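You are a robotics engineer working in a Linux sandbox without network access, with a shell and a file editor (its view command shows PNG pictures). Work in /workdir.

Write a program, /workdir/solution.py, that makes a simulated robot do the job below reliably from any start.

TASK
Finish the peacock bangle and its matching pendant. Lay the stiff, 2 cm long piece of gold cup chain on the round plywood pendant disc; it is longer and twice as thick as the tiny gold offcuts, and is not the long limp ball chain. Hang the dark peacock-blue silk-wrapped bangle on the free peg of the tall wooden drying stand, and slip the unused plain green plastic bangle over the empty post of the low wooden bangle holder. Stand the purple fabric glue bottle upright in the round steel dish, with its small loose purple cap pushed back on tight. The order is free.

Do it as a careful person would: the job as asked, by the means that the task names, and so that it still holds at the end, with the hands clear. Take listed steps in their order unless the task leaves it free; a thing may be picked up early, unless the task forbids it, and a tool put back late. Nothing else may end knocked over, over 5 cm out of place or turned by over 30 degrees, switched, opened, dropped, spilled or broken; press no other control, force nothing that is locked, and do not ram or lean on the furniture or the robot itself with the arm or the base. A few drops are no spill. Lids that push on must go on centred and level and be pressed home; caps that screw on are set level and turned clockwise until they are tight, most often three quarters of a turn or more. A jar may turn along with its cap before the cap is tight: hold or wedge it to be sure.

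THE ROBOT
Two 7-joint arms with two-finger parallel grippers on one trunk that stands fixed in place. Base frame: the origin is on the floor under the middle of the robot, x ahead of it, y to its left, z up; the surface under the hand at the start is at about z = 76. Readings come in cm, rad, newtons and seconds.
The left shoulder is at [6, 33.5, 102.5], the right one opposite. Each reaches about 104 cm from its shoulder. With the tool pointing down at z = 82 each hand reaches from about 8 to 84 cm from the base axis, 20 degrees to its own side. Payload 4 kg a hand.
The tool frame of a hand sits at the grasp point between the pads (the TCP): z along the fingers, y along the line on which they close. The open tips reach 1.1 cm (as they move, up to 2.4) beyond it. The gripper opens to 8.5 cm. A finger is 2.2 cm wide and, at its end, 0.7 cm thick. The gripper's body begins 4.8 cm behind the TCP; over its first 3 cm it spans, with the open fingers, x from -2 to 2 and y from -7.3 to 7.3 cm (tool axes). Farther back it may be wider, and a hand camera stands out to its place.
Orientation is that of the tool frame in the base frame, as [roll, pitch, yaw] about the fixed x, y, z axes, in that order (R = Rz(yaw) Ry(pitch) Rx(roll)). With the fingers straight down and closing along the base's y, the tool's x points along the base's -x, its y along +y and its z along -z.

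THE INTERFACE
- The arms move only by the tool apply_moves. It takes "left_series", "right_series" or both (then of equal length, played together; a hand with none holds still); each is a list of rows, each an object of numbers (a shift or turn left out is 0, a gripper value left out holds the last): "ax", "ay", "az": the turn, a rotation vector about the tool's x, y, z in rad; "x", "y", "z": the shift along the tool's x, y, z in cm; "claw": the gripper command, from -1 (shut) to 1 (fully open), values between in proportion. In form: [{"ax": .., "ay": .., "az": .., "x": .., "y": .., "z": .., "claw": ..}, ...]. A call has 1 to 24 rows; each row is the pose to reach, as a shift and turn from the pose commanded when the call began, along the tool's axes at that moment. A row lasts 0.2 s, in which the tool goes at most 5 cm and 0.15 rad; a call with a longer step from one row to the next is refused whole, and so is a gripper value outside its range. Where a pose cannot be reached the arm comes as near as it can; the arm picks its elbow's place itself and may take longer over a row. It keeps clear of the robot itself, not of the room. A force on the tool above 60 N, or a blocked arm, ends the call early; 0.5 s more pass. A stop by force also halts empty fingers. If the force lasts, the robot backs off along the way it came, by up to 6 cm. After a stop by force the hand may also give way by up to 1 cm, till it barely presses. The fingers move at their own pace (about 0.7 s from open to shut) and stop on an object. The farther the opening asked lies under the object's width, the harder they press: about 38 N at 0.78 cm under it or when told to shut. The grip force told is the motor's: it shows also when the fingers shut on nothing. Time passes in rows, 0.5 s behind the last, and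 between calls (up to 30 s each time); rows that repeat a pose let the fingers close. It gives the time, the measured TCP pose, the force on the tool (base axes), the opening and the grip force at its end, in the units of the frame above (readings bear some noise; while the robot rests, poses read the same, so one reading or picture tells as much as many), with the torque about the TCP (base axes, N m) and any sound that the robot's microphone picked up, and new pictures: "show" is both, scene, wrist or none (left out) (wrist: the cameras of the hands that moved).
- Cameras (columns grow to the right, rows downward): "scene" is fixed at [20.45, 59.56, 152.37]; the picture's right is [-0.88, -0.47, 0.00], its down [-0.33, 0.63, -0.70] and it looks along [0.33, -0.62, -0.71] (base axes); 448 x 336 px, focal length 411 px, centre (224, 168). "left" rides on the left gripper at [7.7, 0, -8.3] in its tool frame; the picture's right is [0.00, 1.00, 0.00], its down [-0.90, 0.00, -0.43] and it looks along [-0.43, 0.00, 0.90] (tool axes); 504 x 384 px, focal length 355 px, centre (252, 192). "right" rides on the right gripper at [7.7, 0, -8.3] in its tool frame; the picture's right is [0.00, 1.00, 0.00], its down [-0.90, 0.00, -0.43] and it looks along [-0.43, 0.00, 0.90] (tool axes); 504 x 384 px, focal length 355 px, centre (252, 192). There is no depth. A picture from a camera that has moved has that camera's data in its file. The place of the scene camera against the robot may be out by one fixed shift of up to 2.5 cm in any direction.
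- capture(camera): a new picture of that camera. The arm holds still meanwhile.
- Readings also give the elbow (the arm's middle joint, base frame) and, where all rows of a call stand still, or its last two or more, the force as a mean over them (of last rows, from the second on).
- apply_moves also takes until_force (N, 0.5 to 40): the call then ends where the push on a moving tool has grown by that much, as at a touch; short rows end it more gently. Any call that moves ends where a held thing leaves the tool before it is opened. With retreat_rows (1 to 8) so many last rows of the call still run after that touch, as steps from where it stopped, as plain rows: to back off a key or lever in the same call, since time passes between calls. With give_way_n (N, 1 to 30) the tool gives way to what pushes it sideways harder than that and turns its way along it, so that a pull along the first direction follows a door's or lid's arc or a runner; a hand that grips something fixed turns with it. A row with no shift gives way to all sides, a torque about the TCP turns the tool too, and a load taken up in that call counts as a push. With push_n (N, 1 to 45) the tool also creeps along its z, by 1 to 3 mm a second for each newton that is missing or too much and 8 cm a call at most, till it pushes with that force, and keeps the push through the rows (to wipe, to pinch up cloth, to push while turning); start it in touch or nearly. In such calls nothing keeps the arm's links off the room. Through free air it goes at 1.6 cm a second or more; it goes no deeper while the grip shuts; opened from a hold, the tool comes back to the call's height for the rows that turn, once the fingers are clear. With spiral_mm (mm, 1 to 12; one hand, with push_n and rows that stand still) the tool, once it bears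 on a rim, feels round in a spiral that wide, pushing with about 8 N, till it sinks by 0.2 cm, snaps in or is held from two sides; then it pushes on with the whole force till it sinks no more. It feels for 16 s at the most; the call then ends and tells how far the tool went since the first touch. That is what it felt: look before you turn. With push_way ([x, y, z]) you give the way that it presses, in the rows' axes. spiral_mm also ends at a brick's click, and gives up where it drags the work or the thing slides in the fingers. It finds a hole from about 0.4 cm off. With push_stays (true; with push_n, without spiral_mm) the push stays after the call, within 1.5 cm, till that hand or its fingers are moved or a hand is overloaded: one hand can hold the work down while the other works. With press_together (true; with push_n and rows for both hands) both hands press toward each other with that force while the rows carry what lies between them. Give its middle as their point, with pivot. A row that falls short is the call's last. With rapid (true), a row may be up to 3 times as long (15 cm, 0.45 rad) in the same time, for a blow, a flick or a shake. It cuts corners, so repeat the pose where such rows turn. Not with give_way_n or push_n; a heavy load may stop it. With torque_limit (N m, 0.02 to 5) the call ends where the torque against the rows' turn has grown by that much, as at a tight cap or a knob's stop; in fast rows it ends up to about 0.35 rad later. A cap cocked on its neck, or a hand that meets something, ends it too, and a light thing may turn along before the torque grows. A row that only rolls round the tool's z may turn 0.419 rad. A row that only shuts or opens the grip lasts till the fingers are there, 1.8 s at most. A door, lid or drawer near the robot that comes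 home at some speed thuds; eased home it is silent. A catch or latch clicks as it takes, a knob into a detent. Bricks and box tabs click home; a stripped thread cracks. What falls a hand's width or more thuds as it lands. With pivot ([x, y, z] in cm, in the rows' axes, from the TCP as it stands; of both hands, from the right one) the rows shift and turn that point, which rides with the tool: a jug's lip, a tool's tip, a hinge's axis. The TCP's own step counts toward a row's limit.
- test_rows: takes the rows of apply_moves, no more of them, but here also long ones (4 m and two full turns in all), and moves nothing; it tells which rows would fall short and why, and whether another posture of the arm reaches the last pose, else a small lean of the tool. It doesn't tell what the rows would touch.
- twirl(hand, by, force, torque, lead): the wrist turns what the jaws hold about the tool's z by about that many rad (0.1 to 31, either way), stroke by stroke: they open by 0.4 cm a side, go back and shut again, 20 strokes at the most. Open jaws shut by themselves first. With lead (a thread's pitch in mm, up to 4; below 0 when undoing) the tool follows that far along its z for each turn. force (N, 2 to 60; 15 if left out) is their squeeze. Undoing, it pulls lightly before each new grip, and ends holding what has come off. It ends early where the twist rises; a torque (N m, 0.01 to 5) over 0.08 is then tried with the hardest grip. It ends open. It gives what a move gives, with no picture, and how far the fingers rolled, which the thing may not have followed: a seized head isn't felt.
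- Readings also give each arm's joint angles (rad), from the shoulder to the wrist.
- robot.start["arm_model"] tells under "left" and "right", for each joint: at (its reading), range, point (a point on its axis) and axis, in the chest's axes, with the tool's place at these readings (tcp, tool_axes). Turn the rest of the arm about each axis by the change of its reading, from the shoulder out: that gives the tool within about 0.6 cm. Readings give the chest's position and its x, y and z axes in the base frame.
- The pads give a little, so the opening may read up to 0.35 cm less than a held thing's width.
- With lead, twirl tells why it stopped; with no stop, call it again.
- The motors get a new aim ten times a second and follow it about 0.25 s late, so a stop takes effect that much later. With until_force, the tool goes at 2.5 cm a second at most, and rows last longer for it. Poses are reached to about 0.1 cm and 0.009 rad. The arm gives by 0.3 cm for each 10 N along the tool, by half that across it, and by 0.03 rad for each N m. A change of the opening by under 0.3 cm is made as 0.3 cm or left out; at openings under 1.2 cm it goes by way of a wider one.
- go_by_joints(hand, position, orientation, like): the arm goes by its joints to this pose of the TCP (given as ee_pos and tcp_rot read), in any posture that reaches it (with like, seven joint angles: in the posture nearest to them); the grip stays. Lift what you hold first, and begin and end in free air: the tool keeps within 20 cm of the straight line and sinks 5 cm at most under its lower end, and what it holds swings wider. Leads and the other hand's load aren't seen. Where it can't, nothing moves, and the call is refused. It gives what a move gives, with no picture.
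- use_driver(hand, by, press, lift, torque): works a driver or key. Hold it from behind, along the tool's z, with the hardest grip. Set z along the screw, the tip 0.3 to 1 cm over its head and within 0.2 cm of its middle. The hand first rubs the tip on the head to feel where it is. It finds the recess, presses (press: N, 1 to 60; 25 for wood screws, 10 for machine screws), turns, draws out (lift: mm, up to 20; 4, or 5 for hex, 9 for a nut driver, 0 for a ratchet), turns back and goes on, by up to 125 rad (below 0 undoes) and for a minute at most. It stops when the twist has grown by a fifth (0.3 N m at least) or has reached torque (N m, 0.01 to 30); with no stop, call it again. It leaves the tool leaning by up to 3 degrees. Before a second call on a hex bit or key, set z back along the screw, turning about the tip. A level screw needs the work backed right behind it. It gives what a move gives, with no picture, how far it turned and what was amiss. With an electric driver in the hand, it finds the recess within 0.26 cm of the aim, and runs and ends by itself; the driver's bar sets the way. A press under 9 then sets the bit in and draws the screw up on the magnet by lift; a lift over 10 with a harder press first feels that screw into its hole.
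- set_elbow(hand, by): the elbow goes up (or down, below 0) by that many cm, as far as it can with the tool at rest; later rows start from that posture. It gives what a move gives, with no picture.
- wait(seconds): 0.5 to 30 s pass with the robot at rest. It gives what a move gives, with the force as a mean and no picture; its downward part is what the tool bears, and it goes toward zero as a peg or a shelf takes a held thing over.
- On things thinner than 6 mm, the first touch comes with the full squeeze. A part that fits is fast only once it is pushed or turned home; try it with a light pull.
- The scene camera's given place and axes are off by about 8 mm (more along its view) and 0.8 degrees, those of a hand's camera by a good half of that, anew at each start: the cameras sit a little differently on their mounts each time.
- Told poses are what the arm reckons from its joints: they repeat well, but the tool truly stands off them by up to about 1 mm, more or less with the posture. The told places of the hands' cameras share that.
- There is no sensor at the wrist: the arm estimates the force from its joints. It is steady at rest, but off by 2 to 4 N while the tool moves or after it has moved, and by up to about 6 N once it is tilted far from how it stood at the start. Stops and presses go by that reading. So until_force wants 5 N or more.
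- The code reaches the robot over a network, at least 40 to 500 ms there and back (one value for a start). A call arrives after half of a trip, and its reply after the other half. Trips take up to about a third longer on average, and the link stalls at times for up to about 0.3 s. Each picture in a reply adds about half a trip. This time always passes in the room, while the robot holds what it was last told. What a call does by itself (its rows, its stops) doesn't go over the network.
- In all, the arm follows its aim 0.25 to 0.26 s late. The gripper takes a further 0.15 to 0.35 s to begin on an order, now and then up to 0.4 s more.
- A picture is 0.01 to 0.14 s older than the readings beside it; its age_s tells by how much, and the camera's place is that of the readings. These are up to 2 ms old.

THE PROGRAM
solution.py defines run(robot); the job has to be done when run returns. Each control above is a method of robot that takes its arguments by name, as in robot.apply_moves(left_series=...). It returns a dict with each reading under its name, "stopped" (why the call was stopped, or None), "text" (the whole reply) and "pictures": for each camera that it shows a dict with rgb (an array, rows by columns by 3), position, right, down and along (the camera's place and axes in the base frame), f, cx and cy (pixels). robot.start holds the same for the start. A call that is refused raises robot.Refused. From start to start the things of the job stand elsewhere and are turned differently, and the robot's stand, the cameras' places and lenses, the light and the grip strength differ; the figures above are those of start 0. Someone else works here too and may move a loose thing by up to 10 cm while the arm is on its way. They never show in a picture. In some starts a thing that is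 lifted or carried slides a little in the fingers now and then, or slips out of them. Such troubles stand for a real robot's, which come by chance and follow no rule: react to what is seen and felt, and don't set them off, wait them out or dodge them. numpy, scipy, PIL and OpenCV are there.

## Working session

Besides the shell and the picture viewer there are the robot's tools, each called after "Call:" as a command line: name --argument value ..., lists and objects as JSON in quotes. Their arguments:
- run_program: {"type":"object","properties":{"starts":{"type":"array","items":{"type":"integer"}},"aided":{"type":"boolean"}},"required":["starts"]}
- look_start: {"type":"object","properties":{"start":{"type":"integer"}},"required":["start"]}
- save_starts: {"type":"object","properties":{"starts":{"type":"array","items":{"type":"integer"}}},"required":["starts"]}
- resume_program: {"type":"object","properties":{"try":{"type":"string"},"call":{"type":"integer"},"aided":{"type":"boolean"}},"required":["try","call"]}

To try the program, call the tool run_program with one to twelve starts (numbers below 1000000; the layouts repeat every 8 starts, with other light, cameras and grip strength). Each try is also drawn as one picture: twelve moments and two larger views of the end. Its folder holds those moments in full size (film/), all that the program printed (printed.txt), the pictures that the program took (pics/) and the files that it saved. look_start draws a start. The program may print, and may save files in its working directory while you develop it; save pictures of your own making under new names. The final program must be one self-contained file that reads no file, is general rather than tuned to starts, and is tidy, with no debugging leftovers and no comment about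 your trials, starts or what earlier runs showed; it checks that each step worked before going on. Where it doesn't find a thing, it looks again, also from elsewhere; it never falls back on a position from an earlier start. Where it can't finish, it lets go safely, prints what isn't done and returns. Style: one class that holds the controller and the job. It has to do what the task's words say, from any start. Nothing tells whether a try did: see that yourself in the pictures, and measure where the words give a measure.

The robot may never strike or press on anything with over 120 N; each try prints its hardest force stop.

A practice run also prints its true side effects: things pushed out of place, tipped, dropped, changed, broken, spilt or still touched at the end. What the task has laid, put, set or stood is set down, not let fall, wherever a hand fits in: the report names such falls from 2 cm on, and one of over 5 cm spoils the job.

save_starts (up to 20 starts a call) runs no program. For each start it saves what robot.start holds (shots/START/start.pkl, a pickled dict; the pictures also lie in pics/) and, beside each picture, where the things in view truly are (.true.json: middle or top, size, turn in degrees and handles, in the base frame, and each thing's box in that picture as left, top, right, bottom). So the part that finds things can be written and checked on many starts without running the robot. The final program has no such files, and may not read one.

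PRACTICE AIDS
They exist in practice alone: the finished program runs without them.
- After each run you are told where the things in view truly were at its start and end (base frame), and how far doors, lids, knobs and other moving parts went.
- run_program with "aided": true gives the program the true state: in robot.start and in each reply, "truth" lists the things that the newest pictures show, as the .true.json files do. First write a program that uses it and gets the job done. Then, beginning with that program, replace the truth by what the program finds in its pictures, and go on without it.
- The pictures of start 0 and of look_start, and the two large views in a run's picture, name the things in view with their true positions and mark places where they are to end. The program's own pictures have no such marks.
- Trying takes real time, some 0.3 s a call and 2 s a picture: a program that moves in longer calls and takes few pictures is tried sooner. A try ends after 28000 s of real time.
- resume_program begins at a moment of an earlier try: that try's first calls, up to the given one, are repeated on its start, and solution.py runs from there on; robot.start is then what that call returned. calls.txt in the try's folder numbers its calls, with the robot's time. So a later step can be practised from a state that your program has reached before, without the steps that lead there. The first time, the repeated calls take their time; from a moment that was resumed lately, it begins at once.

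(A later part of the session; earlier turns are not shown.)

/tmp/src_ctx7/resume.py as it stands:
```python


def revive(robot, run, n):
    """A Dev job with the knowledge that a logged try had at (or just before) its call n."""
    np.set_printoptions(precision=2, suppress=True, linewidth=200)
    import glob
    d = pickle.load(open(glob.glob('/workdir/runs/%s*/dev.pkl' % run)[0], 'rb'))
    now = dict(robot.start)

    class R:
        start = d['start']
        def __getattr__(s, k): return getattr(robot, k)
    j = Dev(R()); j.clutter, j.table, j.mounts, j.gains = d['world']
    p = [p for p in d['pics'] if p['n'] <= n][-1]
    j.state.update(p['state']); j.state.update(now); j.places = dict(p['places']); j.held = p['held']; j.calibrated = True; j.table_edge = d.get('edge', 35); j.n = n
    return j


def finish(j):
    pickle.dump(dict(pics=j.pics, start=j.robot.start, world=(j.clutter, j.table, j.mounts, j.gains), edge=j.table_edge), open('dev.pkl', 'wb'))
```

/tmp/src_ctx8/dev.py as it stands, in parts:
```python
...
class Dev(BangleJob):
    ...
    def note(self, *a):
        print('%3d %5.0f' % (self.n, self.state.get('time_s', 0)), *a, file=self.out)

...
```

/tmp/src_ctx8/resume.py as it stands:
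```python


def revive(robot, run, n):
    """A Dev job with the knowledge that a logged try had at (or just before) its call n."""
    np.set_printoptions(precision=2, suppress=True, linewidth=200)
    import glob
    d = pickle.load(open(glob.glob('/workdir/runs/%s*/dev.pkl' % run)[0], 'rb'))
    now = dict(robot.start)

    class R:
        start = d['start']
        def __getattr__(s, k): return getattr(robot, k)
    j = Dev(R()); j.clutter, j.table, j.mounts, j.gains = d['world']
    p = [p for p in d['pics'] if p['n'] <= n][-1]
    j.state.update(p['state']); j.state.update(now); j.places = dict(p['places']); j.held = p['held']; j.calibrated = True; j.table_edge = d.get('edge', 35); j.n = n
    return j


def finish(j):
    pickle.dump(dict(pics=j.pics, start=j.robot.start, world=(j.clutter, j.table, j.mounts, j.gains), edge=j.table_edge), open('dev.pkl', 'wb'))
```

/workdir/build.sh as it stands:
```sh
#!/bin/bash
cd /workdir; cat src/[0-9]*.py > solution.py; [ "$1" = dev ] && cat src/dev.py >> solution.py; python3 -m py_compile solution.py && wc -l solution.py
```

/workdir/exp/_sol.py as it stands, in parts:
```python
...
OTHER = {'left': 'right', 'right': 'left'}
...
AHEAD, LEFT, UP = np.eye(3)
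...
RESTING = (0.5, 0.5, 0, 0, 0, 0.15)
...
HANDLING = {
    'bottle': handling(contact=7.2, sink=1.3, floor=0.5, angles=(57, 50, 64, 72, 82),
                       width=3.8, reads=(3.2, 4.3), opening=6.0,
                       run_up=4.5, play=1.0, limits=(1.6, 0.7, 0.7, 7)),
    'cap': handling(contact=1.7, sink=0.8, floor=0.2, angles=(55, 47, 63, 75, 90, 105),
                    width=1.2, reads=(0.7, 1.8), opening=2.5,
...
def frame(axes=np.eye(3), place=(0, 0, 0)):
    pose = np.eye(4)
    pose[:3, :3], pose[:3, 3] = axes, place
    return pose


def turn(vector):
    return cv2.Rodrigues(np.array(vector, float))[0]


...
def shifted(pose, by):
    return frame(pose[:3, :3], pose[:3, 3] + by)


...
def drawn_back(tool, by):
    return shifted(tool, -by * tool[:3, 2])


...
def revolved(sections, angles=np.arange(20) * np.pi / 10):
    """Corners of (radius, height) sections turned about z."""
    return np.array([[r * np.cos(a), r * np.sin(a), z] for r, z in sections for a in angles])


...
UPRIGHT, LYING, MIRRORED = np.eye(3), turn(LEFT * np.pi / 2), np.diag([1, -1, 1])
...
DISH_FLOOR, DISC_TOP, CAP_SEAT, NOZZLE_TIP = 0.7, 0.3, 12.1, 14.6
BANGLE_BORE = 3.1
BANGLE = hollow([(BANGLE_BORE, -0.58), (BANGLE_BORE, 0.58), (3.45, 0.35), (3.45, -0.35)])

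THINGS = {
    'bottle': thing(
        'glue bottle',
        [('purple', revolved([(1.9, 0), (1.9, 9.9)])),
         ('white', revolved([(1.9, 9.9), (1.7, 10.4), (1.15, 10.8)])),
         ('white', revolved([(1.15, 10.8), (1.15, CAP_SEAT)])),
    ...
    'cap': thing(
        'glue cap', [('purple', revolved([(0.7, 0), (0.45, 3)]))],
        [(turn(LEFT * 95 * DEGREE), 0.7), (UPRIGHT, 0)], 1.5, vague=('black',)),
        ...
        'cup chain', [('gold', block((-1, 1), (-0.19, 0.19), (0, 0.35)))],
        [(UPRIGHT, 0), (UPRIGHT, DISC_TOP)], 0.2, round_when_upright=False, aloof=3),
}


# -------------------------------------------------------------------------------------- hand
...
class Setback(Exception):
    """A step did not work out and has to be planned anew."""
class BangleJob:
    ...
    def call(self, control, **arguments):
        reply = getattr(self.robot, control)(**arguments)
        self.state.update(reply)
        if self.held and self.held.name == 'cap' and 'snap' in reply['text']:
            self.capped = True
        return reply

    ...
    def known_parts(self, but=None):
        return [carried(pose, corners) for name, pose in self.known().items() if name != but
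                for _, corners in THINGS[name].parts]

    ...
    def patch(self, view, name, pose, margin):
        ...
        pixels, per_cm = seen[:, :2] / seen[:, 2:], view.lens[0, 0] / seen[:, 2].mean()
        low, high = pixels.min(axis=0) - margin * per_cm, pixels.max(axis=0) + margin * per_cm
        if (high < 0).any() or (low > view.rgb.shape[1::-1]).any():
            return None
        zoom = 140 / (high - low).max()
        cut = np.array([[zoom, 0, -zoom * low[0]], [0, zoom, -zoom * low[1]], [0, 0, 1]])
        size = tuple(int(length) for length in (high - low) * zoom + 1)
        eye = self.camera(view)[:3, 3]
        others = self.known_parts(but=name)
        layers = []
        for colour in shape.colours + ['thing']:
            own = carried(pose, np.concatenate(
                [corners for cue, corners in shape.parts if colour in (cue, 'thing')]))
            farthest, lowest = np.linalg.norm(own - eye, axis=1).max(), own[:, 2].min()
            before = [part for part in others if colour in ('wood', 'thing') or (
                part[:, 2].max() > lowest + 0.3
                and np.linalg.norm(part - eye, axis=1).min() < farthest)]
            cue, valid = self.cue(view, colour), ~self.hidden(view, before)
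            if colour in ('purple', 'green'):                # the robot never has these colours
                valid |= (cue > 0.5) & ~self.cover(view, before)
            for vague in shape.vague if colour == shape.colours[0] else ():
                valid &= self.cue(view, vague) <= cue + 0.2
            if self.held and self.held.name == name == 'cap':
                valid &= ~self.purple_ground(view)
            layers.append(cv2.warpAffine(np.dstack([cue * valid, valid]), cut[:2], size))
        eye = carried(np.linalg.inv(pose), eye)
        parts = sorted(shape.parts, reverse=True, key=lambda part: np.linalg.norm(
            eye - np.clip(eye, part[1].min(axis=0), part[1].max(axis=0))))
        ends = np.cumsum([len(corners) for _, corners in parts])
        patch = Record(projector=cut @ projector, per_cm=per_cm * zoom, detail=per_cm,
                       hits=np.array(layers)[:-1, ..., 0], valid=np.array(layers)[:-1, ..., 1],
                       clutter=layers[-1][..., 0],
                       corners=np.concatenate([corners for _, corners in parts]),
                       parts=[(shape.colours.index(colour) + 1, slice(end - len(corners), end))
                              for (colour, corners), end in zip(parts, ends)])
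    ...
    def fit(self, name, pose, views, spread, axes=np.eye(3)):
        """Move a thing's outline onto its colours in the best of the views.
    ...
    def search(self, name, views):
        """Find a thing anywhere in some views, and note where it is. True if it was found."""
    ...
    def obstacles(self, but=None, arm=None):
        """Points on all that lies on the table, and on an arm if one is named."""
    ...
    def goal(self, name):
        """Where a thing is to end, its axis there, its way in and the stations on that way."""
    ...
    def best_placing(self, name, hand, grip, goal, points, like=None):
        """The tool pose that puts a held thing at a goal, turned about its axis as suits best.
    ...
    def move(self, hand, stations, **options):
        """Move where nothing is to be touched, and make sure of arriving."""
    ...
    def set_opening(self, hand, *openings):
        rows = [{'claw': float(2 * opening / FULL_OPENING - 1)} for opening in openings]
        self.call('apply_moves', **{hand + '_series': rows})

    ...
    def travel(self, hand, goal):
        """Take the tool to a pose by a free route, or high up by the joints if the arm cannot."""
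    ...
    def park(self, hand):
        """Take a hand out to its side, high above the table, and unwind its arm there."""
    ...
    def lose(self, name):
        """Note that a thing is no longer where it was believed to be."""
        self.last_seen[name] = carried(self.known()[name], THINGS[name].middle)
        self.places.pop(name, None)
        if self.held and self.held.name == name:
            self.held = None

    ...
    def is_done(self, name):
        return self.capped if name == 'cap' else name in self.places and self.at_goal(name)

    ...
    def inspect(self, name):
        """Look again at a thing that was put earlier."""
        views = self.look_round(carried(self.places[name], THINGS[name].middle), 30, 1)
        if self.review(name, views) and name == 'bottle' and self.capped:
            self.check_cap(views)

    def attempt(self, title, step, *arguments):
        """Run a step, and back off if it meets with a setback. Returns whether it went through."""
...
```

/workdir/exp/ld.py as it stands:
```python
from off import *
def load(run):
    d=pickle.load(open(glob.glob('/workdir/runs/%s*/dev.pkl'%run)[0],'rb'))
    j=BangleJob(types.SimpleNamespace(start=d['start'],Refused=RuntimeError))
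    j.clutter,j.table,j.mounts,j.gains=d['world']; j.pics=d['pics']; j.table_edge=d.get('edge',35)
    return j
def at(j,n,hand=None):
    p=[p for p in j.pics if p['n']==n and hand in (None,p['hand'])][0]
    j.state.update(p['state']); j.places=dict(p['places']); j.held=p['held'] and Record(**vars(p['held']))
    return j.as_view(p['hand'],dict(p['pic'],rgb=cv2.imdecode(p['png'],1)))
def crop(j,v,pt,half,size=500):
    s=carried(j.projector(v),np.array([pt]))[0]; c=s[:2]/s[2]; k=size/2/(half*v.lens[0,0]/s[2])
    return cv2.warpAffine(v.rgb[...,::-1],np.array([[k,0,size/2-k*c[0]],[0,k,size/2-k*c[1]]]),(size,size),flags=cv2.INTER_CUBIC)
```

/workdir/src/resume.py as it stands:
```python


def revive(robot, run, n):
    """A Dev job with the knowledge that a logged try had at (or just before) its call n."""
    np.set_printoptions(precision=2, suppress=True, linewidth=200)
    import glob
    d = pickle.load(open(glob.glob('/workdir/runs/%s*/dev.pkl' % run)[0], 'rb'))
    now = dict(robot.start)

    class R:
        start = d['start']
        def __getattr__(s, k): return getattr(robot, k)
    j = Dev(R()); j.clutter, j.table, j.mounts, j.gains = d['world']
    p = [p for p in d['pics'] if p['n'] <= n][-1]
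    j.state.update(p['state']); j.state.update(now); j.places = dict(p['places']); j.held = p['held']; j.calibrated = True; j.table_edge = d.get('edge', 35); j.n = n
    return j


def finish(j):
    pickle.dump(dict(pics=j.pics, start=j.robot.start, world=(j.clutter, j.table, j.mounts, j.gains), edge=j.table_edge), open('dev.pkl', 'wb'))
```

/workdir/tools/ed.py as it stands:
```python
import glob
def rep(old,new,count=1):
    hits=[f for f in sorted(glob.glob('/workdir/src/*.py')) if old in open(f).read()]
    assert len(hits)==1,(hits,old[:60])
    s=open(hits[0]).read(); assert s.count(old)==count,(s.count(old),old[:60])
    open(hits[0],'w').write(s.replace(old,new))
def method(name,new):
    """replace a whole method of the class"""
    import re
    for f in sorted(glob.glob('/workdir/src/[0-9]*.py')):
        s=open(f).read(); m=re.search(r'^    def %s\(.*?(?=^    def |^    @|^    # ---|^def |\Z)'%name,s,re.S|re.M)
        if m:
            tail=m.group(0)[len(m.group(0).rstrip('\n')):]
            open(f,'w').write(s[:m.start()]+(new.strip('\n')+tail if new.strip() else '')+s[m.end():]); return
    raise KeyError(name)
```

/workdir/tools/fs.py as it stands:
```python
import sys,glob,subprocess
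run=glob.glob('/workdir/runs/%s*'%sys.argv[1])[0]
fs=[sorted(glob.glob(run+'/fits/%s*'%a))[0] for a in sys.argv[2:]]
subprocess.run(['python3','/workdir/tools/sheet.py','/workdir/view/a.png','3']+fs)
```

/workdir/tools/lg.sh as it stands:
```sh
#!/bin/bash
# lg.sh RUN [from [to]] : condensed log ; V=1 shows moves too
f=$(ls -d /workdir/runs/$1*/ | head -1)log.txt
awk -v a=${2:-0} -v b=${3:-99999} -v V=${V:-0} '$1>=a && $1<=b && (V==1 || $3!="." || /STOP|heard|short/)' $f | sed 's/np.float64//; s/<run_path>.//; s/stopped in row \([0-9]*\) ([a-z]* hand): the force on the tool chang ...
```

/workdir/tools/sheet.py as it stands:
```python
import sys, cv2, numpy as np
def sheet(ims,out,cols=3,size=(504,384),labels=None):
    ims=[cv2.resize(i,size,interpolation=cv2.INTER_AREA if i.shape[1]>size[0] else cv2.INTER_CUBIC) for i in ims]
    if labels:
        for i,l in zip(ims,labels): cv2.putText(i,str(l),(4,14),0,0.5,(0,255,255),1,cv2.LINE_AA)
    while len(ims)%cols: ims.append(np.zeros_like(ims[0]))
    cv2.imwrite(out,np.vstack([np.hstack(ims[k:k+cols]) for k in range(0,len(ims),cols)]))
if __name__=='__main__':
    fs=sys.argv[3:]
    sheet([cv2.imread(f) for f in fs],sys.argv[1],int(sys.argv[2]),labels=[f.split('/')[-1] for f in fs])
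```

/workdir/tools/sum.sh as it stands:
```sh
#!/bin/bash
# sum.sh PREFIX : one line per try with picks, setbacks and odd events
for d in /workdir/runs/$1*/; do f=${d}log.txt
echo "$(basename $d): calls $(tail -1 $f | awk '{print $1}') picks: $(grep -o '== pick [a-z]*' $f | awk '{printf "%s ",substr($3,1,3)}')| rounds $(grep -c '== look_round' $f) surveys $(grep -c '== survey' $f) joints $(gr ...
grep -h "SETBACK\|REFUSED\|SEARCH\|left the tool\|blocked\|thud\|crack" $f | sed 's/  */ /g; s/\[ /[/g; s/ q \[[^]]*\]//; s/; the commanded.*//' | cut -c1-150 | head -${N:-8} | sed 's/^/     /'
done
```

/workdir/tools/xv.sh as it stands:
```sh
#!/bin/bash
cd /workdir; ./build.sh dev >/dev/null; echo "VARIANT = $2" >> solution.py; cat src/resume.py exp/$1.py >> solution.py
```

View /workdir/view/a.png

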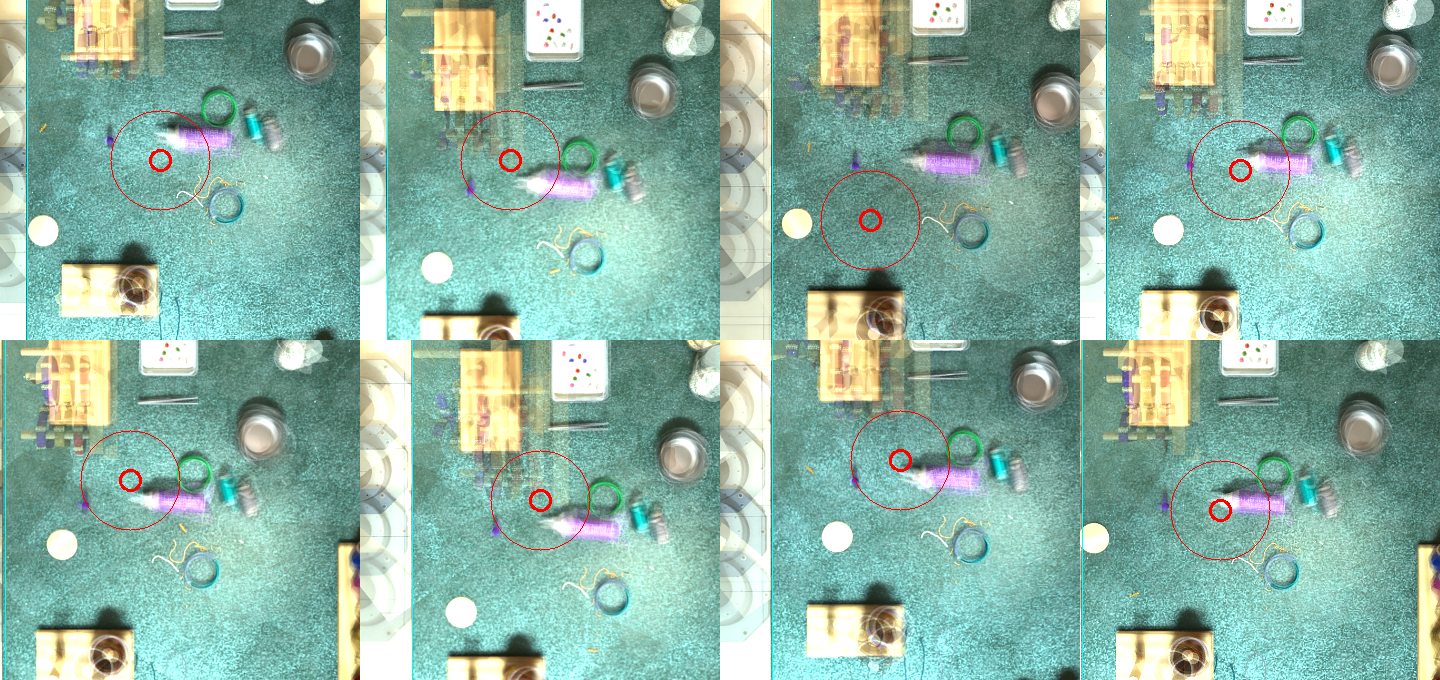

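Call:
run_program --starts '[49,50,52,53]'

```text
start 49: the program ran to its end; ended at 557 s after 300 calls; force stops 0; side effects: none; picture: runs/043_start49/film.png
truly, at the start (base frame, cm): gold cup chain middle [68.7, 22.1, 76.2], turned 163.0 degrees; plywood pendant disc middle [45.3, 21.4, 76.1], turned -78.0 degrees; peacock silk bangle middle [75.1, 19.2, 76.6], turned -90.0 degrees; drying peg top [50.0, -25.5, 92.7], turned -90.0 degrees; plastic bangle middle [73.5, -0.4, 76.6], turned -90.0 degrees; front bangle post top [47.4, 36.0, 77.4], turned -90.0 degrees; fabric glue bottle middle [68.2, 5.3, 77.9], turned 94.0 degrees; steel dish middle [87.7, -12.9, 77.6], turned 57.0 degrees; beaded silk bangle middle [48.2, -14.5, 89.7], turned -90.0 degrees; beaded silk bangle middle [50.6, -14.5, 89.7], turned -90.0 degrees; beaded silk bangle middle [53.0, -14.5, 89.7], turned -90.0 degrees; plastic bangle middle [56.5, 36.1, 82.9], turned -18.0 degrees; plastic bangle middle [56.7, 35.8, 81.7], turned -36.0 degrees; plastic bangle middle [56.6, 36.0, 80.5], turned -54.0 degrees; plastic bangle middle [56.4, 35.8, 79.3], turned -72.0 degrees; bangle holder middle [52.0, 36.0, 80.6], turned -90.0 degrees
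truly, at the end (base frame, cm): gold cup chain middle [45.2, 21.4, 76.5], turned 165.0 degrees; plywood pendant disc middle [45.4, 21.5, 76.1], turned -78.0 degrees; plastic bangle middle [47.1, 35.9, 78.0], turned -15.0 degrees; front bangle post top [47.4, 36.0, 77.4], turned -90.0 degrees; fabric glue bottle middle [87.7, -13.2, 84.0], turned -135.0 degrees; steel dish middle [87.7, -12.9, 77.6], turned 57.0 degrees; plastic bangle middle [56.4, 36.0, 82.9], turned -18.0 degrees; plastic bangle middle [56.6, 35.8, 81.7], turned -36.0 degrees; silk strand middle [63.7, 50.1, 76.1]; plastic bangle middle [56.5, 36.0, 80.5], turned -54.0 degrees; glue gun switch middle [73.0, -57.1, 79.1], slid to 0.0 (shut 0.0, open 0.8); plastic bangle middle [56.4, 35.8, 79.3], turned -72.0 degrees; plastic bangle middle [56.6, 36.0, 78.1], turned -90.0 degrees; bangle holder middle [51.9, 36.0, 80.6], turned -90.0 degrees; silk strand middle [70.0, 47.9, 76.1]; glue gun trigger middle [75.0, -53.8, 77.6], turned to -0.0 degrees (shut 0.0, open 22.0)
truly, parts that move: glue gun trigger turns from 0 (shut) to 22 (open) degrees: -0 at the start, -0 to -0 on the way, -0 at the end; tweezer leg turns from 0 (shut) to 5 (open) degrees: -0 at the start, -0 to -0 on the way, -0 at the end; red stone drawer slides from 0 (shut) to 105 (open) mm: 0 at the start, 0 to 0 on the way, 0 at the end; glue gun switch slides from 0 (shut) to 8 (open) mm: 0 at the start, 0 to 0 on the way, 0 at the end
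The job is done.

start 50: the program ran to its end; ended at 755 s after 332 calls; force stops 0; side effects: none; picture: runs/043_start50/film.png
truly, at the start (base frame, cm): gold cup chain middle [47.8, -2.8, 76.2], turned 99.0 degrees; plywood pendant disc middle [45.4, 12.5, 76.1], turned -112.0 degrees; peacock silk bangle middle [80.1, 14.2, 76.6], turned -90.0 degrees; drying peg top [55.0, -30.5, 92.7], turned -90.0 degrees; plastic bangle middle [78.5, -5.4, 76.6], turned -90.0 degrees; front bangle post top [52.4, 31.0, 77.4], turned -90.0 degrees; fabric glue bottle middle [73.2, 0.3, 77.9], turned 94.0 degrees; steel dish middle [96.0, -11.2, 77.6], turned 163.0 degrees; beaded silk bangle middle [53.2, -19.5, 89.7], turned -90.0 degrees; beaded silk bangle middle [55.6, -19.5, 89.7], turned -90.0 degrees; beaded silk bangle middle [58.0, -19.5, 89.7], turned -90.0 degrees; plastic bangle middle [61.5, 31.1, 82.9], turned -18.0 degrees; plastic bangle middle [61.7, 30.8, 81.7], turned -36.0 degrees; plastic bangle middle [61.6, 31.0, 80.5], turned -54.0 degrees; plastic bangle middle [61.4, 30.8, 79.3], turned -72.0 degrees; bangle holder middle [57.0, 31.0, 80.6], turned -90.0 degrees
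truly, at the end (base frame, cm): gold cup chain middle [45.5, 12.5, 76.5], turned 150.0 degrees; plywood pendant disc middle [45.4, 12.5, 76.1], turned -112.0 degrees; peacock silk bangle middle [54.5, -30.5, 89.7], turned -90.0 degrees; drying peg top [55.0, -30.5, 92.7], turned -90.0 degrees; plastic bangle middle [52.3, 31.0, 78.0], turned -18.0 degrees; front bangle post top [52.4, 31.0, 77.4], turned -90.0 degrees; fabric glue bottle middle [96.0, -11.3, 84.0], turned -72.0 degrees; steel dish middle [96.0, -11.2, 77.6], turned 163.0 degrees; plastic bangle middle [61.4, 31.0, 82.9], turned -18.0 degrees; silk strand middle [68.7, 45.0, 76.1]; plastic bangle middle [61.6, 30.8, 81.7], turned -36.0 degrees; plastic bangle middle [61.5, 31.0, 80.5], turned -54.0 degrees
truly, parts that move: tweezer leg turns from 0 (shut) to 5 (open) degrees: -0 at the start, -0 to -0 on the way, -0 at the end
glue bottle: it is not where it was
The job is done.

start 52: the program ran to its end; ended at 618 s after 299 calls; force stops 0; side effects: none; picture: runs/043_start52/film.png
truly, at the start (base frame, cm): gold cup chain middle [66.4, 5.7, 76.2], turned 51.0 degrees; plywood pendant disc middle [42.3, 8.9, 76.1], turned -38.0 degrees; peacock silk bangle middle [70.1, 14.2, 76.6], turned -90.0 degrees; drying peg top [45.0, -30.5, 92.7], turned -90.0 degrees; plastic bangle middle [68.5, -5.4, 76.6], turned -90.0 degrees; front bangle post top [42.4, 31.0, 77.4], turned -90.0 degrees; fabric glue bottle middle [63.2, 0.3, 77.9], turned 94.0 degrees; steel dish middle [81.4, -12.5, 77.6], turned -84.0 degrees; beaded silk bangle middle [43.2, -19.5, 89.7], turned -90.0 degrees; beaded silk bangle middle [45.6, -19.5, 89.7], turned -90.0 degrees; beaded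 silk bangle middle [48.0, -19.5, 89.7], turned -90.0 degrees; plastic bangle middle [51.5, 31.1, 82.9], turned -18.0 degrees; plastic bangle middle [51.7, 30.8, 81.7], turned -36.0 degrees; plastic bangle middle [51.6, 31.0, 80.5], turned -54.0 degrees; plastic bangle middle [51.4, 30.8, 79.3], turned -72.0 degrees; plastic bangle middle [51.6, 31.0, 78.1], turned -90.0 degrees
truly, at the end (base frame, cm): gold cup chain middle [42.4, 8.7, 76.5], turned -30.0 degrees; plywood pendant disc middle [42.3, 8.8, 76.1], turned -38.0 degrees; peacock silk bangle middle [45.0, -30.5, 89.7], turned -90.0 degrees; drying peg top [45.0, -30.5, 92.7], turned -90.0 degrees; plastic bangle middle [42.1, 30.9, 78.0], turned -15.0 degrees; front bangle post top [42.4, 31.0, 77.4], turned -90.0 degrees; fabric glue bottle middle [81.5, -12.5, 84.0], turned -135.0 degrees; steel dish middle [81.4, -12.5, 77.6], turned -84.0 degrees; glue gun switch middle [68.0, -62.1, 79.1], slid to 0.0 (shut 0.0, open 0.8); glue gun trigger middle [70.0, -58.8, 77.6], turned to -0.0 degrees (shut 0.0, open 22.0); silk strand middle [58.7, 45.1, 76.1]; hot glue gun middle [68.9, -57.6, 77.6], turned -90.0 degrees; silicone mat middle [69.0, -59.0, 76.2], turned -90.0 degrees; plastic bangle middle [51.4, 31.0, 82.9], turned -18.0 degrees; kitchen scale middle [68.5, 72.5, 76.9], turned -90.0 degrees; glue stick middle [73.0, -65.0, 77.6], slid to 0.0 (shut 0.0, open 5.5)
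truly, parts that move: tweezer leg turns from 0 (shut) to 5 (open) degrees: -0 at the start, -0 to -0 on the way, -0 at the end; red stone drawer slides from 0 (shut) to 105 (open) mm: 0 at the start, 0 to 0 on the way, 0 at the end; gold trim drawer slides from 0 (shut) to 105 (open) mm: 0 at the start, 0 to 0 on the way, 0 at the end; glue gun trigger turns from 0 (shut) to 22 (open) degrees: -0 at the start, -0 to -0 on the way, -0 at the end; glue gun switch slides from 0 (shut) to 8 (open) mm: 0 at the start, 0 to 0 on the way, 0 at the end; glue stick slides from 0 (shut) to 55 (open) mm: 0 at the start, 0 to 0 on the way, 0 at the end
The job is done.

start 53: the program ran to its end; ended at 660 s after 293 calls; force stops 0; side effects: none; picture: runs/043_start53/film.png
truly, at the start (base frame, cm): gold cup chain middle [76.3, 29.7, 76.2], turned 6.0 degrees; plywood pendant disc middle [50.1, 22.2, 76.1], turned -3.0 degrees; peacock silk bangle middle [80.1, 19.2, 76.6], turned -90.0 degrees; drying peg top [55.0, -25.5, 92.7], turned -90.0 degrees; plastic bangle middle [78.5, -0.4, 76.6], turned -90.0 degrees; front bangle post top [52.4, 36.0, 77.4], turned -90.0 degrees; fabric glue bottle middle [73.2, 5.3, 77.9], turned 94.0 degrees; steel dish middle [93.2, -8.5, 77.6], turned -83.0 degrees; beaded silk bangle middle [53.2, -14.5, 89.7], turned -90.0 degrees; beaded silk bangle middle [55.6, -14.5, 89.7], turned -90.0 degrees; beaded silk bangle middle [58.0, -14.5, 89.7], turned -90.0 degrees; plastic bangle middle [61.5, 36.1, 82.9], turned -18.0 degrees; drying stand middle [56.0, -20.0, 84.7], turned -90.0 degrees; plastic bangle middle [61.7, 35.8, 81.7], turned -36.0 degrees; plastic bangle middle [61.6, 36.0, 80.5], turned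 -54.0 degrees; plastic bangle middle [61.4, 35.8, 79.3], turned -72.0 degrees
truly, at the end (base frame, cm): gold cup chain middle [49.8, 22.1, 76.5], turned -90.0 degrees; plywood pendant disc middle [49.9, 22.2, 76.1], turned -3.0 degrees; peacock silk bangle middle [54.5, -25.5, 89.7], turned -90.0 degrees; drying peg top [55.0, -25.5, 92.7], turned -90.0 degrees; plastic bangle middle [52.3, 36.0, 78.0], turned -15.0 degrees; front bangle post top [52.4, 36.0, 77.4], turned -90.0 degrees; fabric glue bottle middle [93.2, -8.6, 84.0], turned -179.0 degrees; steel dish middle [93.2, -8.5, 77.6], turned -83.0 degrees; plastic bangle middle [61.5, 36.1, 82.9], turned -18.0 degrees; plastic bangle middle [61.6, 35.8, 81.7], turned -36.0 degrees; plastic bangle middle [61.5, 36.0, 80.5], turned -54.0 degrees; silk strand middle [68.7, 50.1, 76.1]; plastic bangle middle [61.4, 35.8, 79.3], turned -72.0 degrees; bangle holder middle [57.0, 36.0, 80.6], turned -90.0 degrees; plastic bangle middle [61.6, 36.0, 78.1], turned -90.0 degrees; glue gun switch middle [78.0, -57.1, 79.1], slid to 0.0 (shut 0.0, open 0.8)
truly, parts that move: tweezer leg turns from 0 (shut) to 5 (open) degrees: -0 at the start, -0 to -0 on the way, -0 at the end; red stone drawer slides from 0 (shut) to 105 (open) mm: 0 at the start, 0 to 0 on the way, 0 at the end; glue gun switch slides from 0 (shut) to 8 (open) mm: 0 at the start, 0 to 0 on the way, 0 at the end; glue gun trigger turns from 0 (shut) to 22 (open) degrees: -0 at the start, -0 to -0 on the way, -0 at the end
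The job is done.
```

```bash
cd /workdir; tools/sum.sh 043; W=140 tools/lg.sh 043_start50 71 190 | grep -v "v0.00\|FIT \(stand\|holder\|disc\|chain\|green\|peacock\)" ; for s in 49 52 53; do tail -22 runs/043_start$s/log.txt | grep "FIT\|==" | cut -c1-120; done
```

```text
043_start49: calls 300 picks: bot cap bot gre pea cha | rounds 3 surveys 1 joints 1 75.98
043_start50: calls 332 picks: bot cap bot bot gre pea cha | rounds 4 surveys 1 joints 2 76.05
     156 334 SETBACK glue bottle it is not where it was
043_start52: calls 299 picks: bot cap bot gre pea cha | rounds 3 surveys 1 joints 4 75.99
043_start53: calls 293 picks: bot cap bot gre pea cha | rounds 3 surveys 1 joints 2 75.97
 74 144 FIT bottle [73.22 0.37 77.95] ax [-1. -0.07 0.] d [-0.04 -0.05 0.] 0deg m0.96 v0.96 c0.02
 77 150 FIT bottle [73.1 0.38 77.95] ax [-1. -0.07 0.] d [-0.12 0.01 0.] 0deg m0.95 v0.77 c0.01
 79 154 == lift 
 80 156 == set_aside 
 84 171 . l 15 {'until_force': 5} [59.42 11.04 87.03] hd60 t57f w3.66 g26.2 F [0 0 2] q [1.1 1.1 0.6 1.3 0.5 1.2 1.1] e122 STOP r3 touch
 84 171 == release 
 86 175 == look_round 
 98 199 FIT cap [57.01 1.13 77.55] ax [0. 0. 1.] d [0.02 -0.01 0.] 0deg m0.92 v1.00 c0.00
 98 199 FIT bottle [62.11 11.94 83.35] ax [0. 0. 1.] d [0. 0. 0.] 0deg m0.96 v0.96 c0.00
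 98 199 PLAN cap ('right', (0.3))
 98 199 == pick cap
105 218 FIT cap [56.88 1.01 77.55] ax [0. 0. 1.] d [-0.13 -0.12 0.] 0deg m0.88 v1.00 c0.00
108 224 FIT cap [56.9 0.97 77.55] ax [0. 0. 1.] d [0.01 -0.04 0.] 0deg m0.91 v0.94 c0.01
110 227 == lift 
111 229 == put cap
120 252 FIT cap slid [62.14 12.02 93.62] ax [-0. 0. 1.] d [-0.09 0.01 0.23] 0deg m0.93 v0.63 c0.00
120 252 FIT cap turned [62.14 12.03 93.63] ax [0.01 0.01 1.] d [-0.08 0. 0.23] 1deg m0.92 v0.64 c0.00
120 252 FIT bottle [62.12 11.96 83.35] ax [0. 0. 1.] d [0.01 0.03 0.] 0deg m0.98 v0.76 c0.01
121 255 == bring_in cap
123 260 . r 12 {'until_force': 5} [61.1 10.94 91.58] hd45 t55 w1.07 g27.2 F [1 -2 1] q [0.2 0.8 -0.6 1.8 2.7 0.4 -2.3] e132 STOP r8 touch
125 260 FIT bottle [62.09 12.07 83.35] ax [0. 0. 1.] d [-0.03 0.1 0.] 0deg m0.96 v0.66 c0.02
125 260 == press_cap 
129 267 . r 3 [61.11 10.89 91.44] hd45 t55 w1.07 g26.5 F [0 -2 6] q [0.2 0.8 -0.6 1.8 2.7 0.4 -2.3] e132 heard: snap
135 276 == release 
140 282 FIT cap [61.94 12.16 89.65] ax [-0. -0. 1.] d [-0.15 0.14 0.] 0deg m0.76 v0.56 c0.02
140 282 PLAN bottle ('right', (0.1))
140 282 == pick bottle
144 306 go_by_joints r 0 [49.99 -59.95 112.07] hd-30 t20 w2.48 g0.1 F [0 -1 -2] q [-0.6 0.2 -0. 1.4 0. 1.2 0.] e143 
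153 328 FIT bottle [61.9 11.98 83.35] ax [0. 0. 1.] d [-0.19 -0.09 0.] 0deg m0.74 v0.93 c0.08
156 334 FIT bottle [61.89 12.08 83.35] ax [0. 0. 1.] d [-0.01 0.1 0.] 0deg m0.39 v0.93 c0.13
156 334 SETBACK glue bottle it is not where it was
158 339 == look_round 
171 370 set_elbow l 0 [50.16 5.19 104.42] hd30 t40 w8.51 g0.0 F [1 1 1] q [1.3 0.5 0.6 1.6 0.5 1.1 -1.6] e140 
175 376 FIT bottle [61.92 12.18 83.35] ax [0. 0. 1.] d [0. 0. 0.] 0deg m0.82 v0.96 c0.03
175 376 PLAN bottle ('right', (0.1))
175 376 == pick bottle
183 396 FIT bottle [61.87 11.99 83.35] ax [0. 0. 1.] d [-0.05 -0.18 0.] 0deg m0.75 v0.92 c0.08
186 402 FIT bottle [61.87 12.03 83.35] ax [0. 0. 1.] d [-0. 0.04 0.] 0deg m0.42 v0.94 c0.13
188 406 == lift 
189 408 == put bottle
281   527 FIT disc  [45.22 21.39 76.13] ax [0. 0. 1.] d [ 0.03 -0.01  0.  ] 0deg m0.99 v0.52 c0.00
281   527 == release 
285   532 FIT chain  [45.14 21.31 76.46] ax [-0.97  0.26  0.  ] d [-0.01 -0.1   0.  ] 0deg m0.90 v1.00 c0.00
285   532 == inspect peacock
285   532 == look_round 
292   544 FIT peacock  [ 49.41 -25.66  89.78] ax [-1.   -0.02 -0.  ] d [-0.05 -0.18  0.  ] 2deg m0.73 v0.72 c0.05
292   544 == inspect bottle
292   544 == look_round 
297   550 FIT bottle  [ 87.52 -13.04  83.98] ax [0. 0. 1.] d [-0.03  0.08  0.  ] 0deg m0.69 v0.46 c0.10
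297   550 FIT cap  [ 87.59 -13.04  90.28] ax [0. 0. 1.] d [0.04 0.08 0.  ] 0deg m0.83 v0.56 c0.01
281   576 FIT chain  [42.33  8.51 76.47] ax [-0.86  0.51  0.  ] d [ 0.06 -0.23  0.  ] 0deg m0.89 v1.00 c0.00
281   576 == inspect peacock
281   576 == look_round 
291   604 FIT peacock  [ 44.91 -30.71  89.79] ax [-1. -0. -0.] d [ 0.04 -0.19  0.  ] 1deg m0.71 v0.71 c0.07
291   604 == inspect bottle
291   604 == look_round 
296   611 FIT bottle  [ 81.26 -12.5   83.99] ax [0. 0. 1.] d [-0.15  0.07  0.  ] 0deg m0.69 v0.45 c0.08
296   611 FIT cap  [ 81.35 -12.53  90.29] ax [0. 0. 1.] d [-0.06  0.05  0.  ] 0deg m0.83 v0.55 c0.01
276   623 FIT chain  [49.74 22.18 76.44] ax [-0.  1.  0.] d [-0.31 -0.06  0.  ] 0deg m0.84 v1.00 c0.00
276   623 == inspect peacock
276   623 == look_round 
284   640 FIT peacock  [ 54.52 -25.49  89.77] ax [-1.   -0.01 -0.  ] d [-0.03 -0.11  0.  ] 0deg m0.64 v0.76 c0.04
284   640 == inspect bottle
284   640 == look_round 
289   648 FIT bottle  [93.08 -8.54 83.97] ax [0. 0. 1.] d [-0.05  0.05  0.  ] 0deg m0.68 v0.44 c0.08
289   648 FIT cap  [93.2  -8.54 90.27] ax [0. 0. 1.] d [0.07 0.04 0.  ] 0deg m0.81 v0.55 c0.01
```

View /workdir/runs/043_start49/film.png

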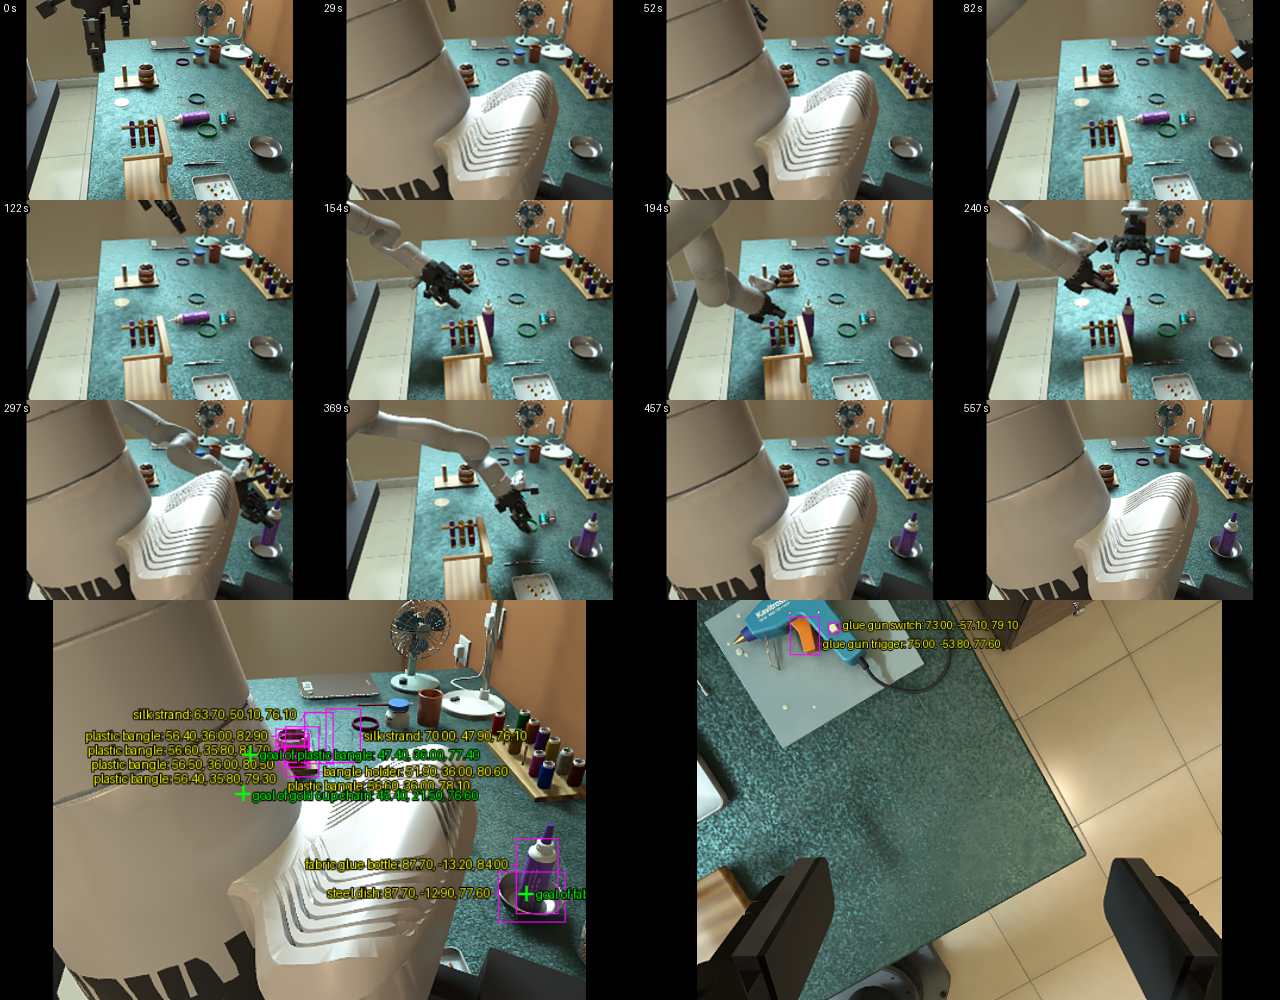

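```bash
cd /workdir; python3 tools/fs.py 043_start50 153_bottle 156_bottle 140_cap_l
```

```text
Traceback (most recent call last):
  File "/workdir/tools/fs.py", line 3, in <module>
    fs=[sorted(glob.glob(run+'/fits/%s*'%a))[0] for a in sys.argv[2:]]
        ~~~~~~~~~~~~~~~~~~~~~~~~~~~~~~~~~~~~^^^
IndexError: list index out of range
```

View /workdir/view/a.png

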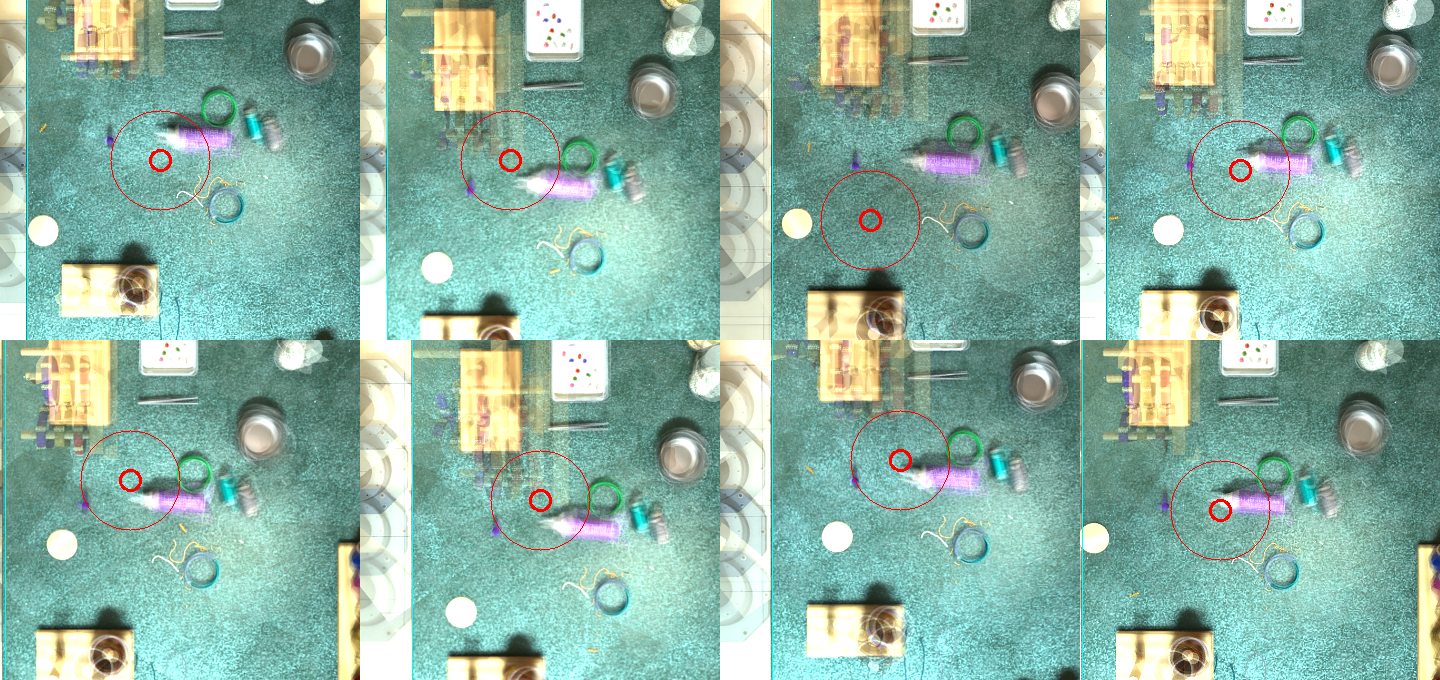

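```bash
cd /workdir; python3 tools/fs.py 043_start50 153_bottle 156_bottle 139_cap
```

```text
(no output)
```

View /workdir/view/a.png

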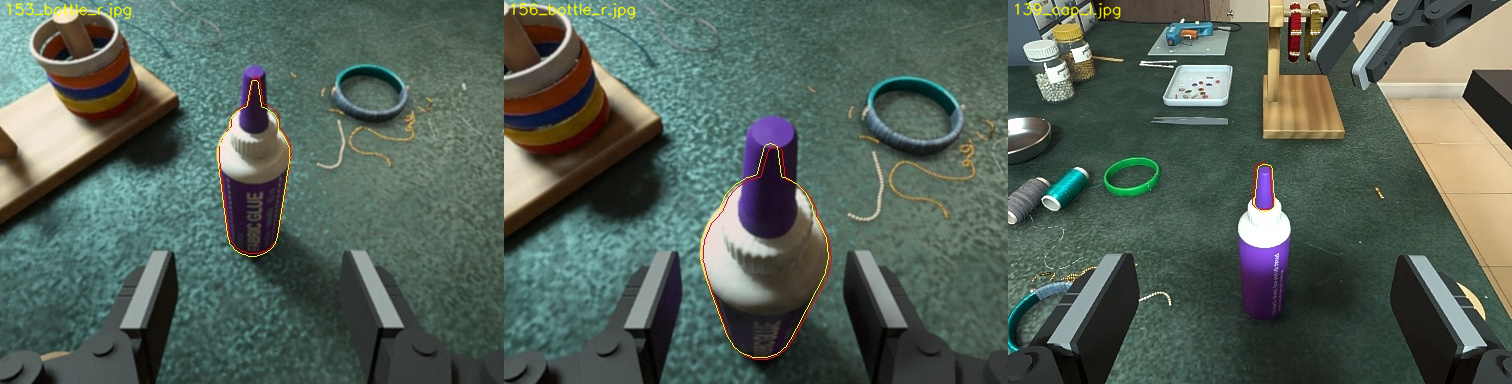

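```bash
cd /workdir; cat > /tmp/e3.py <<'E'
import sys; sys.path.insert(0,'tools')
from ed import *
rep("""BANGLE_BORE = 3.1
""","""CAP = revolved([(0.7, 0), (0.45, 3)])
BANGLE_BORE = 3.1
""")
rep("""'glue cap', [('purple', revolved([(0.7, 0), (0.45, 3)]))],""","""'glue cap', [('purple', CAP)],""")
rep("""        [(UPRIGHT, 0), (UPRIGHT, DISC_TOP)], 0.2, round_when_upright=False, aloof=3),
}
""","""        [(UPRIGHT, 0), (UPRIGHT, DISC_TOP)], 0.2, round_when_upright=False, aloof=3),
}
CAPPED_BOTTLE = THINGS['bottle'].parts[:-1] + [('purple', CAP + CAP_SEAT * UP)]
""")
rep("""        others = self.known_parts(but=name)
        layers = []
""","""        parts = CAPPED_BOTTLE if name == 'bottle' and self.capped else shape.parts
        others, layers = self.known_parts(but=name), []
""")
rep("[corners for cue, corners in shape.parts if colour in (cue, 'thing')]))","[corners for cue, corners in parts if colour in (cue, 'thing')]))")
rep("parts = sorted(shape.parts, reverse=True,","parts = sorted(parts, reverse=True,")
E
python3 /tmp/e3.py; ./build.sh dev; cd exp; cat > d6.py <<'E'
from ld import *
import re
for run in ('043_start49','043_start50','043_start52','043_start53'):
    j=load(run); log=open(glob.glob('../runs/%s/log.txt'%run)[0]).read()
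    n0=int(re.search(r'(\d+)\s+\d+ == press_cap',log).group(1)); have={p['n'] for p in j.pics}; o=run
    for n in sorted({int(a) for a in re.findall(r'^\s*(\d+)\s+\d+ FIT bottle  ',log,re.M) if int(a)>n0 and int(a) in have}):
        v=at(j,n)
        if 'bottle' not in j.places: continue
        r=[]
        for j.capped in (False,True): r.append(j.fit('bottle',j.places['bottle'],[v],RESTING))
        o+=' %d:%.2f>%.2f'%(n,r[0].match,r[1].match)
    print(o)
E
python3 d6.py; cat x12.py | head -40
```

```text
1703 solution.py
043_start49 157:0.77>0.95 160:0.55>0.90 185:0.66>0.96 297:0.69>0.96
043_start50 153:0.74>0.89 156:0.39>0.74 183:0.75>0.90 186:0.42>0.77 209:0.63>0.97 329:0.67>0.95
043_start52 154:0.77>0.96 157:0.53>0.91 179:0.85>0.94 296:0.69>0.96
043_start53 152:0.78>0.95 155:0.58>0.90 177:0.63>0.97 289:0.68>0.96


def run(robot):
    j = revive(robot, '038_start43', 215); h = 'left'
    LEAN, YAW, DZ, OPEN, DROP, DY = VARIANT
    c = j.known()['peacock'][:3, 3]; T = j.tool(h)
    R = turn(UP * YAW * DEGREE) @ turn(LEFT * (LEAN - 10) * DEGREE)
    j.move(h, [frame(R, c - R @ c + DZ * UP + DY * LEFT) @ T], stride=1)
    def look(t):
        vs = [j.capture(a) for a in HANDS]
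        cv2.imwrite('s_%s.png' % t, np.hstack([v.rgb[..., ::-1] for v in vs]))
    look('0')
    j.held = None
    j.set_opening(h, OPEN); look('1')
    j.move(h, [shifted(j.tool(h), -DROP * UP)], stride=0.4); look('2')
    j.move(h, [drawn_back(j.tool(h), 9)], stride=2); j.call('wait', seconds=2); look('3')
```

```bash
cd /workdir; cat > exp/x14.py <<'E'


def run(robot):
    RUN, N, SEED, CAPS, BOTTLES = VARIANT
    j = revive(robot, RUN, N); rnd = np.random.default_rng(SEED); left = {'cap': CAPS, 'bottle': BOTTLES}
    j.spare_surveys = 2
    plain = j.line_up

    def line_up(name):
        if not left.get(name):
            return plain(name)
        left[name] -= 1; h = j.held.hand; g = j.goal(name)
        if name == 'cap':
            tool = j.best_placing(name, h, j.held.grip, g, j.obstacles()).tool
            j.park(OTHER[h]); j.travel(h, shifted(tool, g.stations[0]))
            back = -j.tool(h)[:3, 2] * [1, 1, 0]; back /= np.linalg.norm(back)
            d = rnd.choice([0.6, 1.2, 2.0, 3.5]); by = turn(UP * rnd.uniform(-1.5, 1.5)) @ back * d
            j.move(h, [shifted(j.tool(h), by)])
            if d > 3: j.move(h, [shifted(j.tool(h), -rnd.uniform(0, 8) * UP)])
        else:
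            T = j.tool(h); R = turn(T[:3, 1] * rnd.uniform(0.15, 0.4) * rnd.choice([-1, 1])); by = 0
            j.move(h, [frame(R @ T[:3, :3], T[:3, 3] + UP)])
        j.note('DROP', name, by)
        j.set_opening(h, HANDLING[name].opening); j.call('wait', seconds=1)
        if name == 'bottle': j.move(h, [drawn_back(j.tool(h), 7)]) if not setattr(j, 'keep', (j.lose(name), 0)) else 0
        else: j.set_opening(h, 0)
        raise Setback('dropped on purpose')
    j.line_up = line_up
    try:
        for name in ('cap', 'bottle'):
            for k in range(3 * left[name] + 4):
                if not j.is_done(name): j.attempt(name, j.advance, name)
            print(name, j.is_done(name), left)
        if j.is_done('bottle'): j.inspect('bottle')
        print('capped', j.capped)
    finally:
        finish(j)
E
W=100 tools/lg.sh 043_start53 95 115 | grep "==\|FIT cap"; tools/xv.sh x14 "('043_start53',108,1,7,3)"
```

```text
 98 198 FIT cap [56.94 6. 77.47] ax [0. 0. 1.] d [-0.02 -0. 0.] 0deg m0.84 v1.00 c0.00
 98 198 == pick cap
106 219 FIT cap [56.95 5.93 77.47] ax [0. 0. 1.] d [0.01 -0.07 0.] 0deg m0.84 v1.00 c0.00
109 224 FIT cap [56.92 5.91 77.47] ax [0. 0. 1.] d [-0.03 -0.02 0.] 0deg m0.89 v0.97 c0.01
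111 228 == lift 
112 230 == put cap
```

```bash
cd /workdir; tools/xv.sh x14 "('043_start53',106,1,7,3)"; sed -n 104,108p runs/043_start53/calls.txt | cut -c1-100
```

```text
104 215.6 s apply_moves
105 218.6 s apply_moves
106 218.9 s capture
107 220.8 s apply_moves
108 224.2 s apply_moves
```

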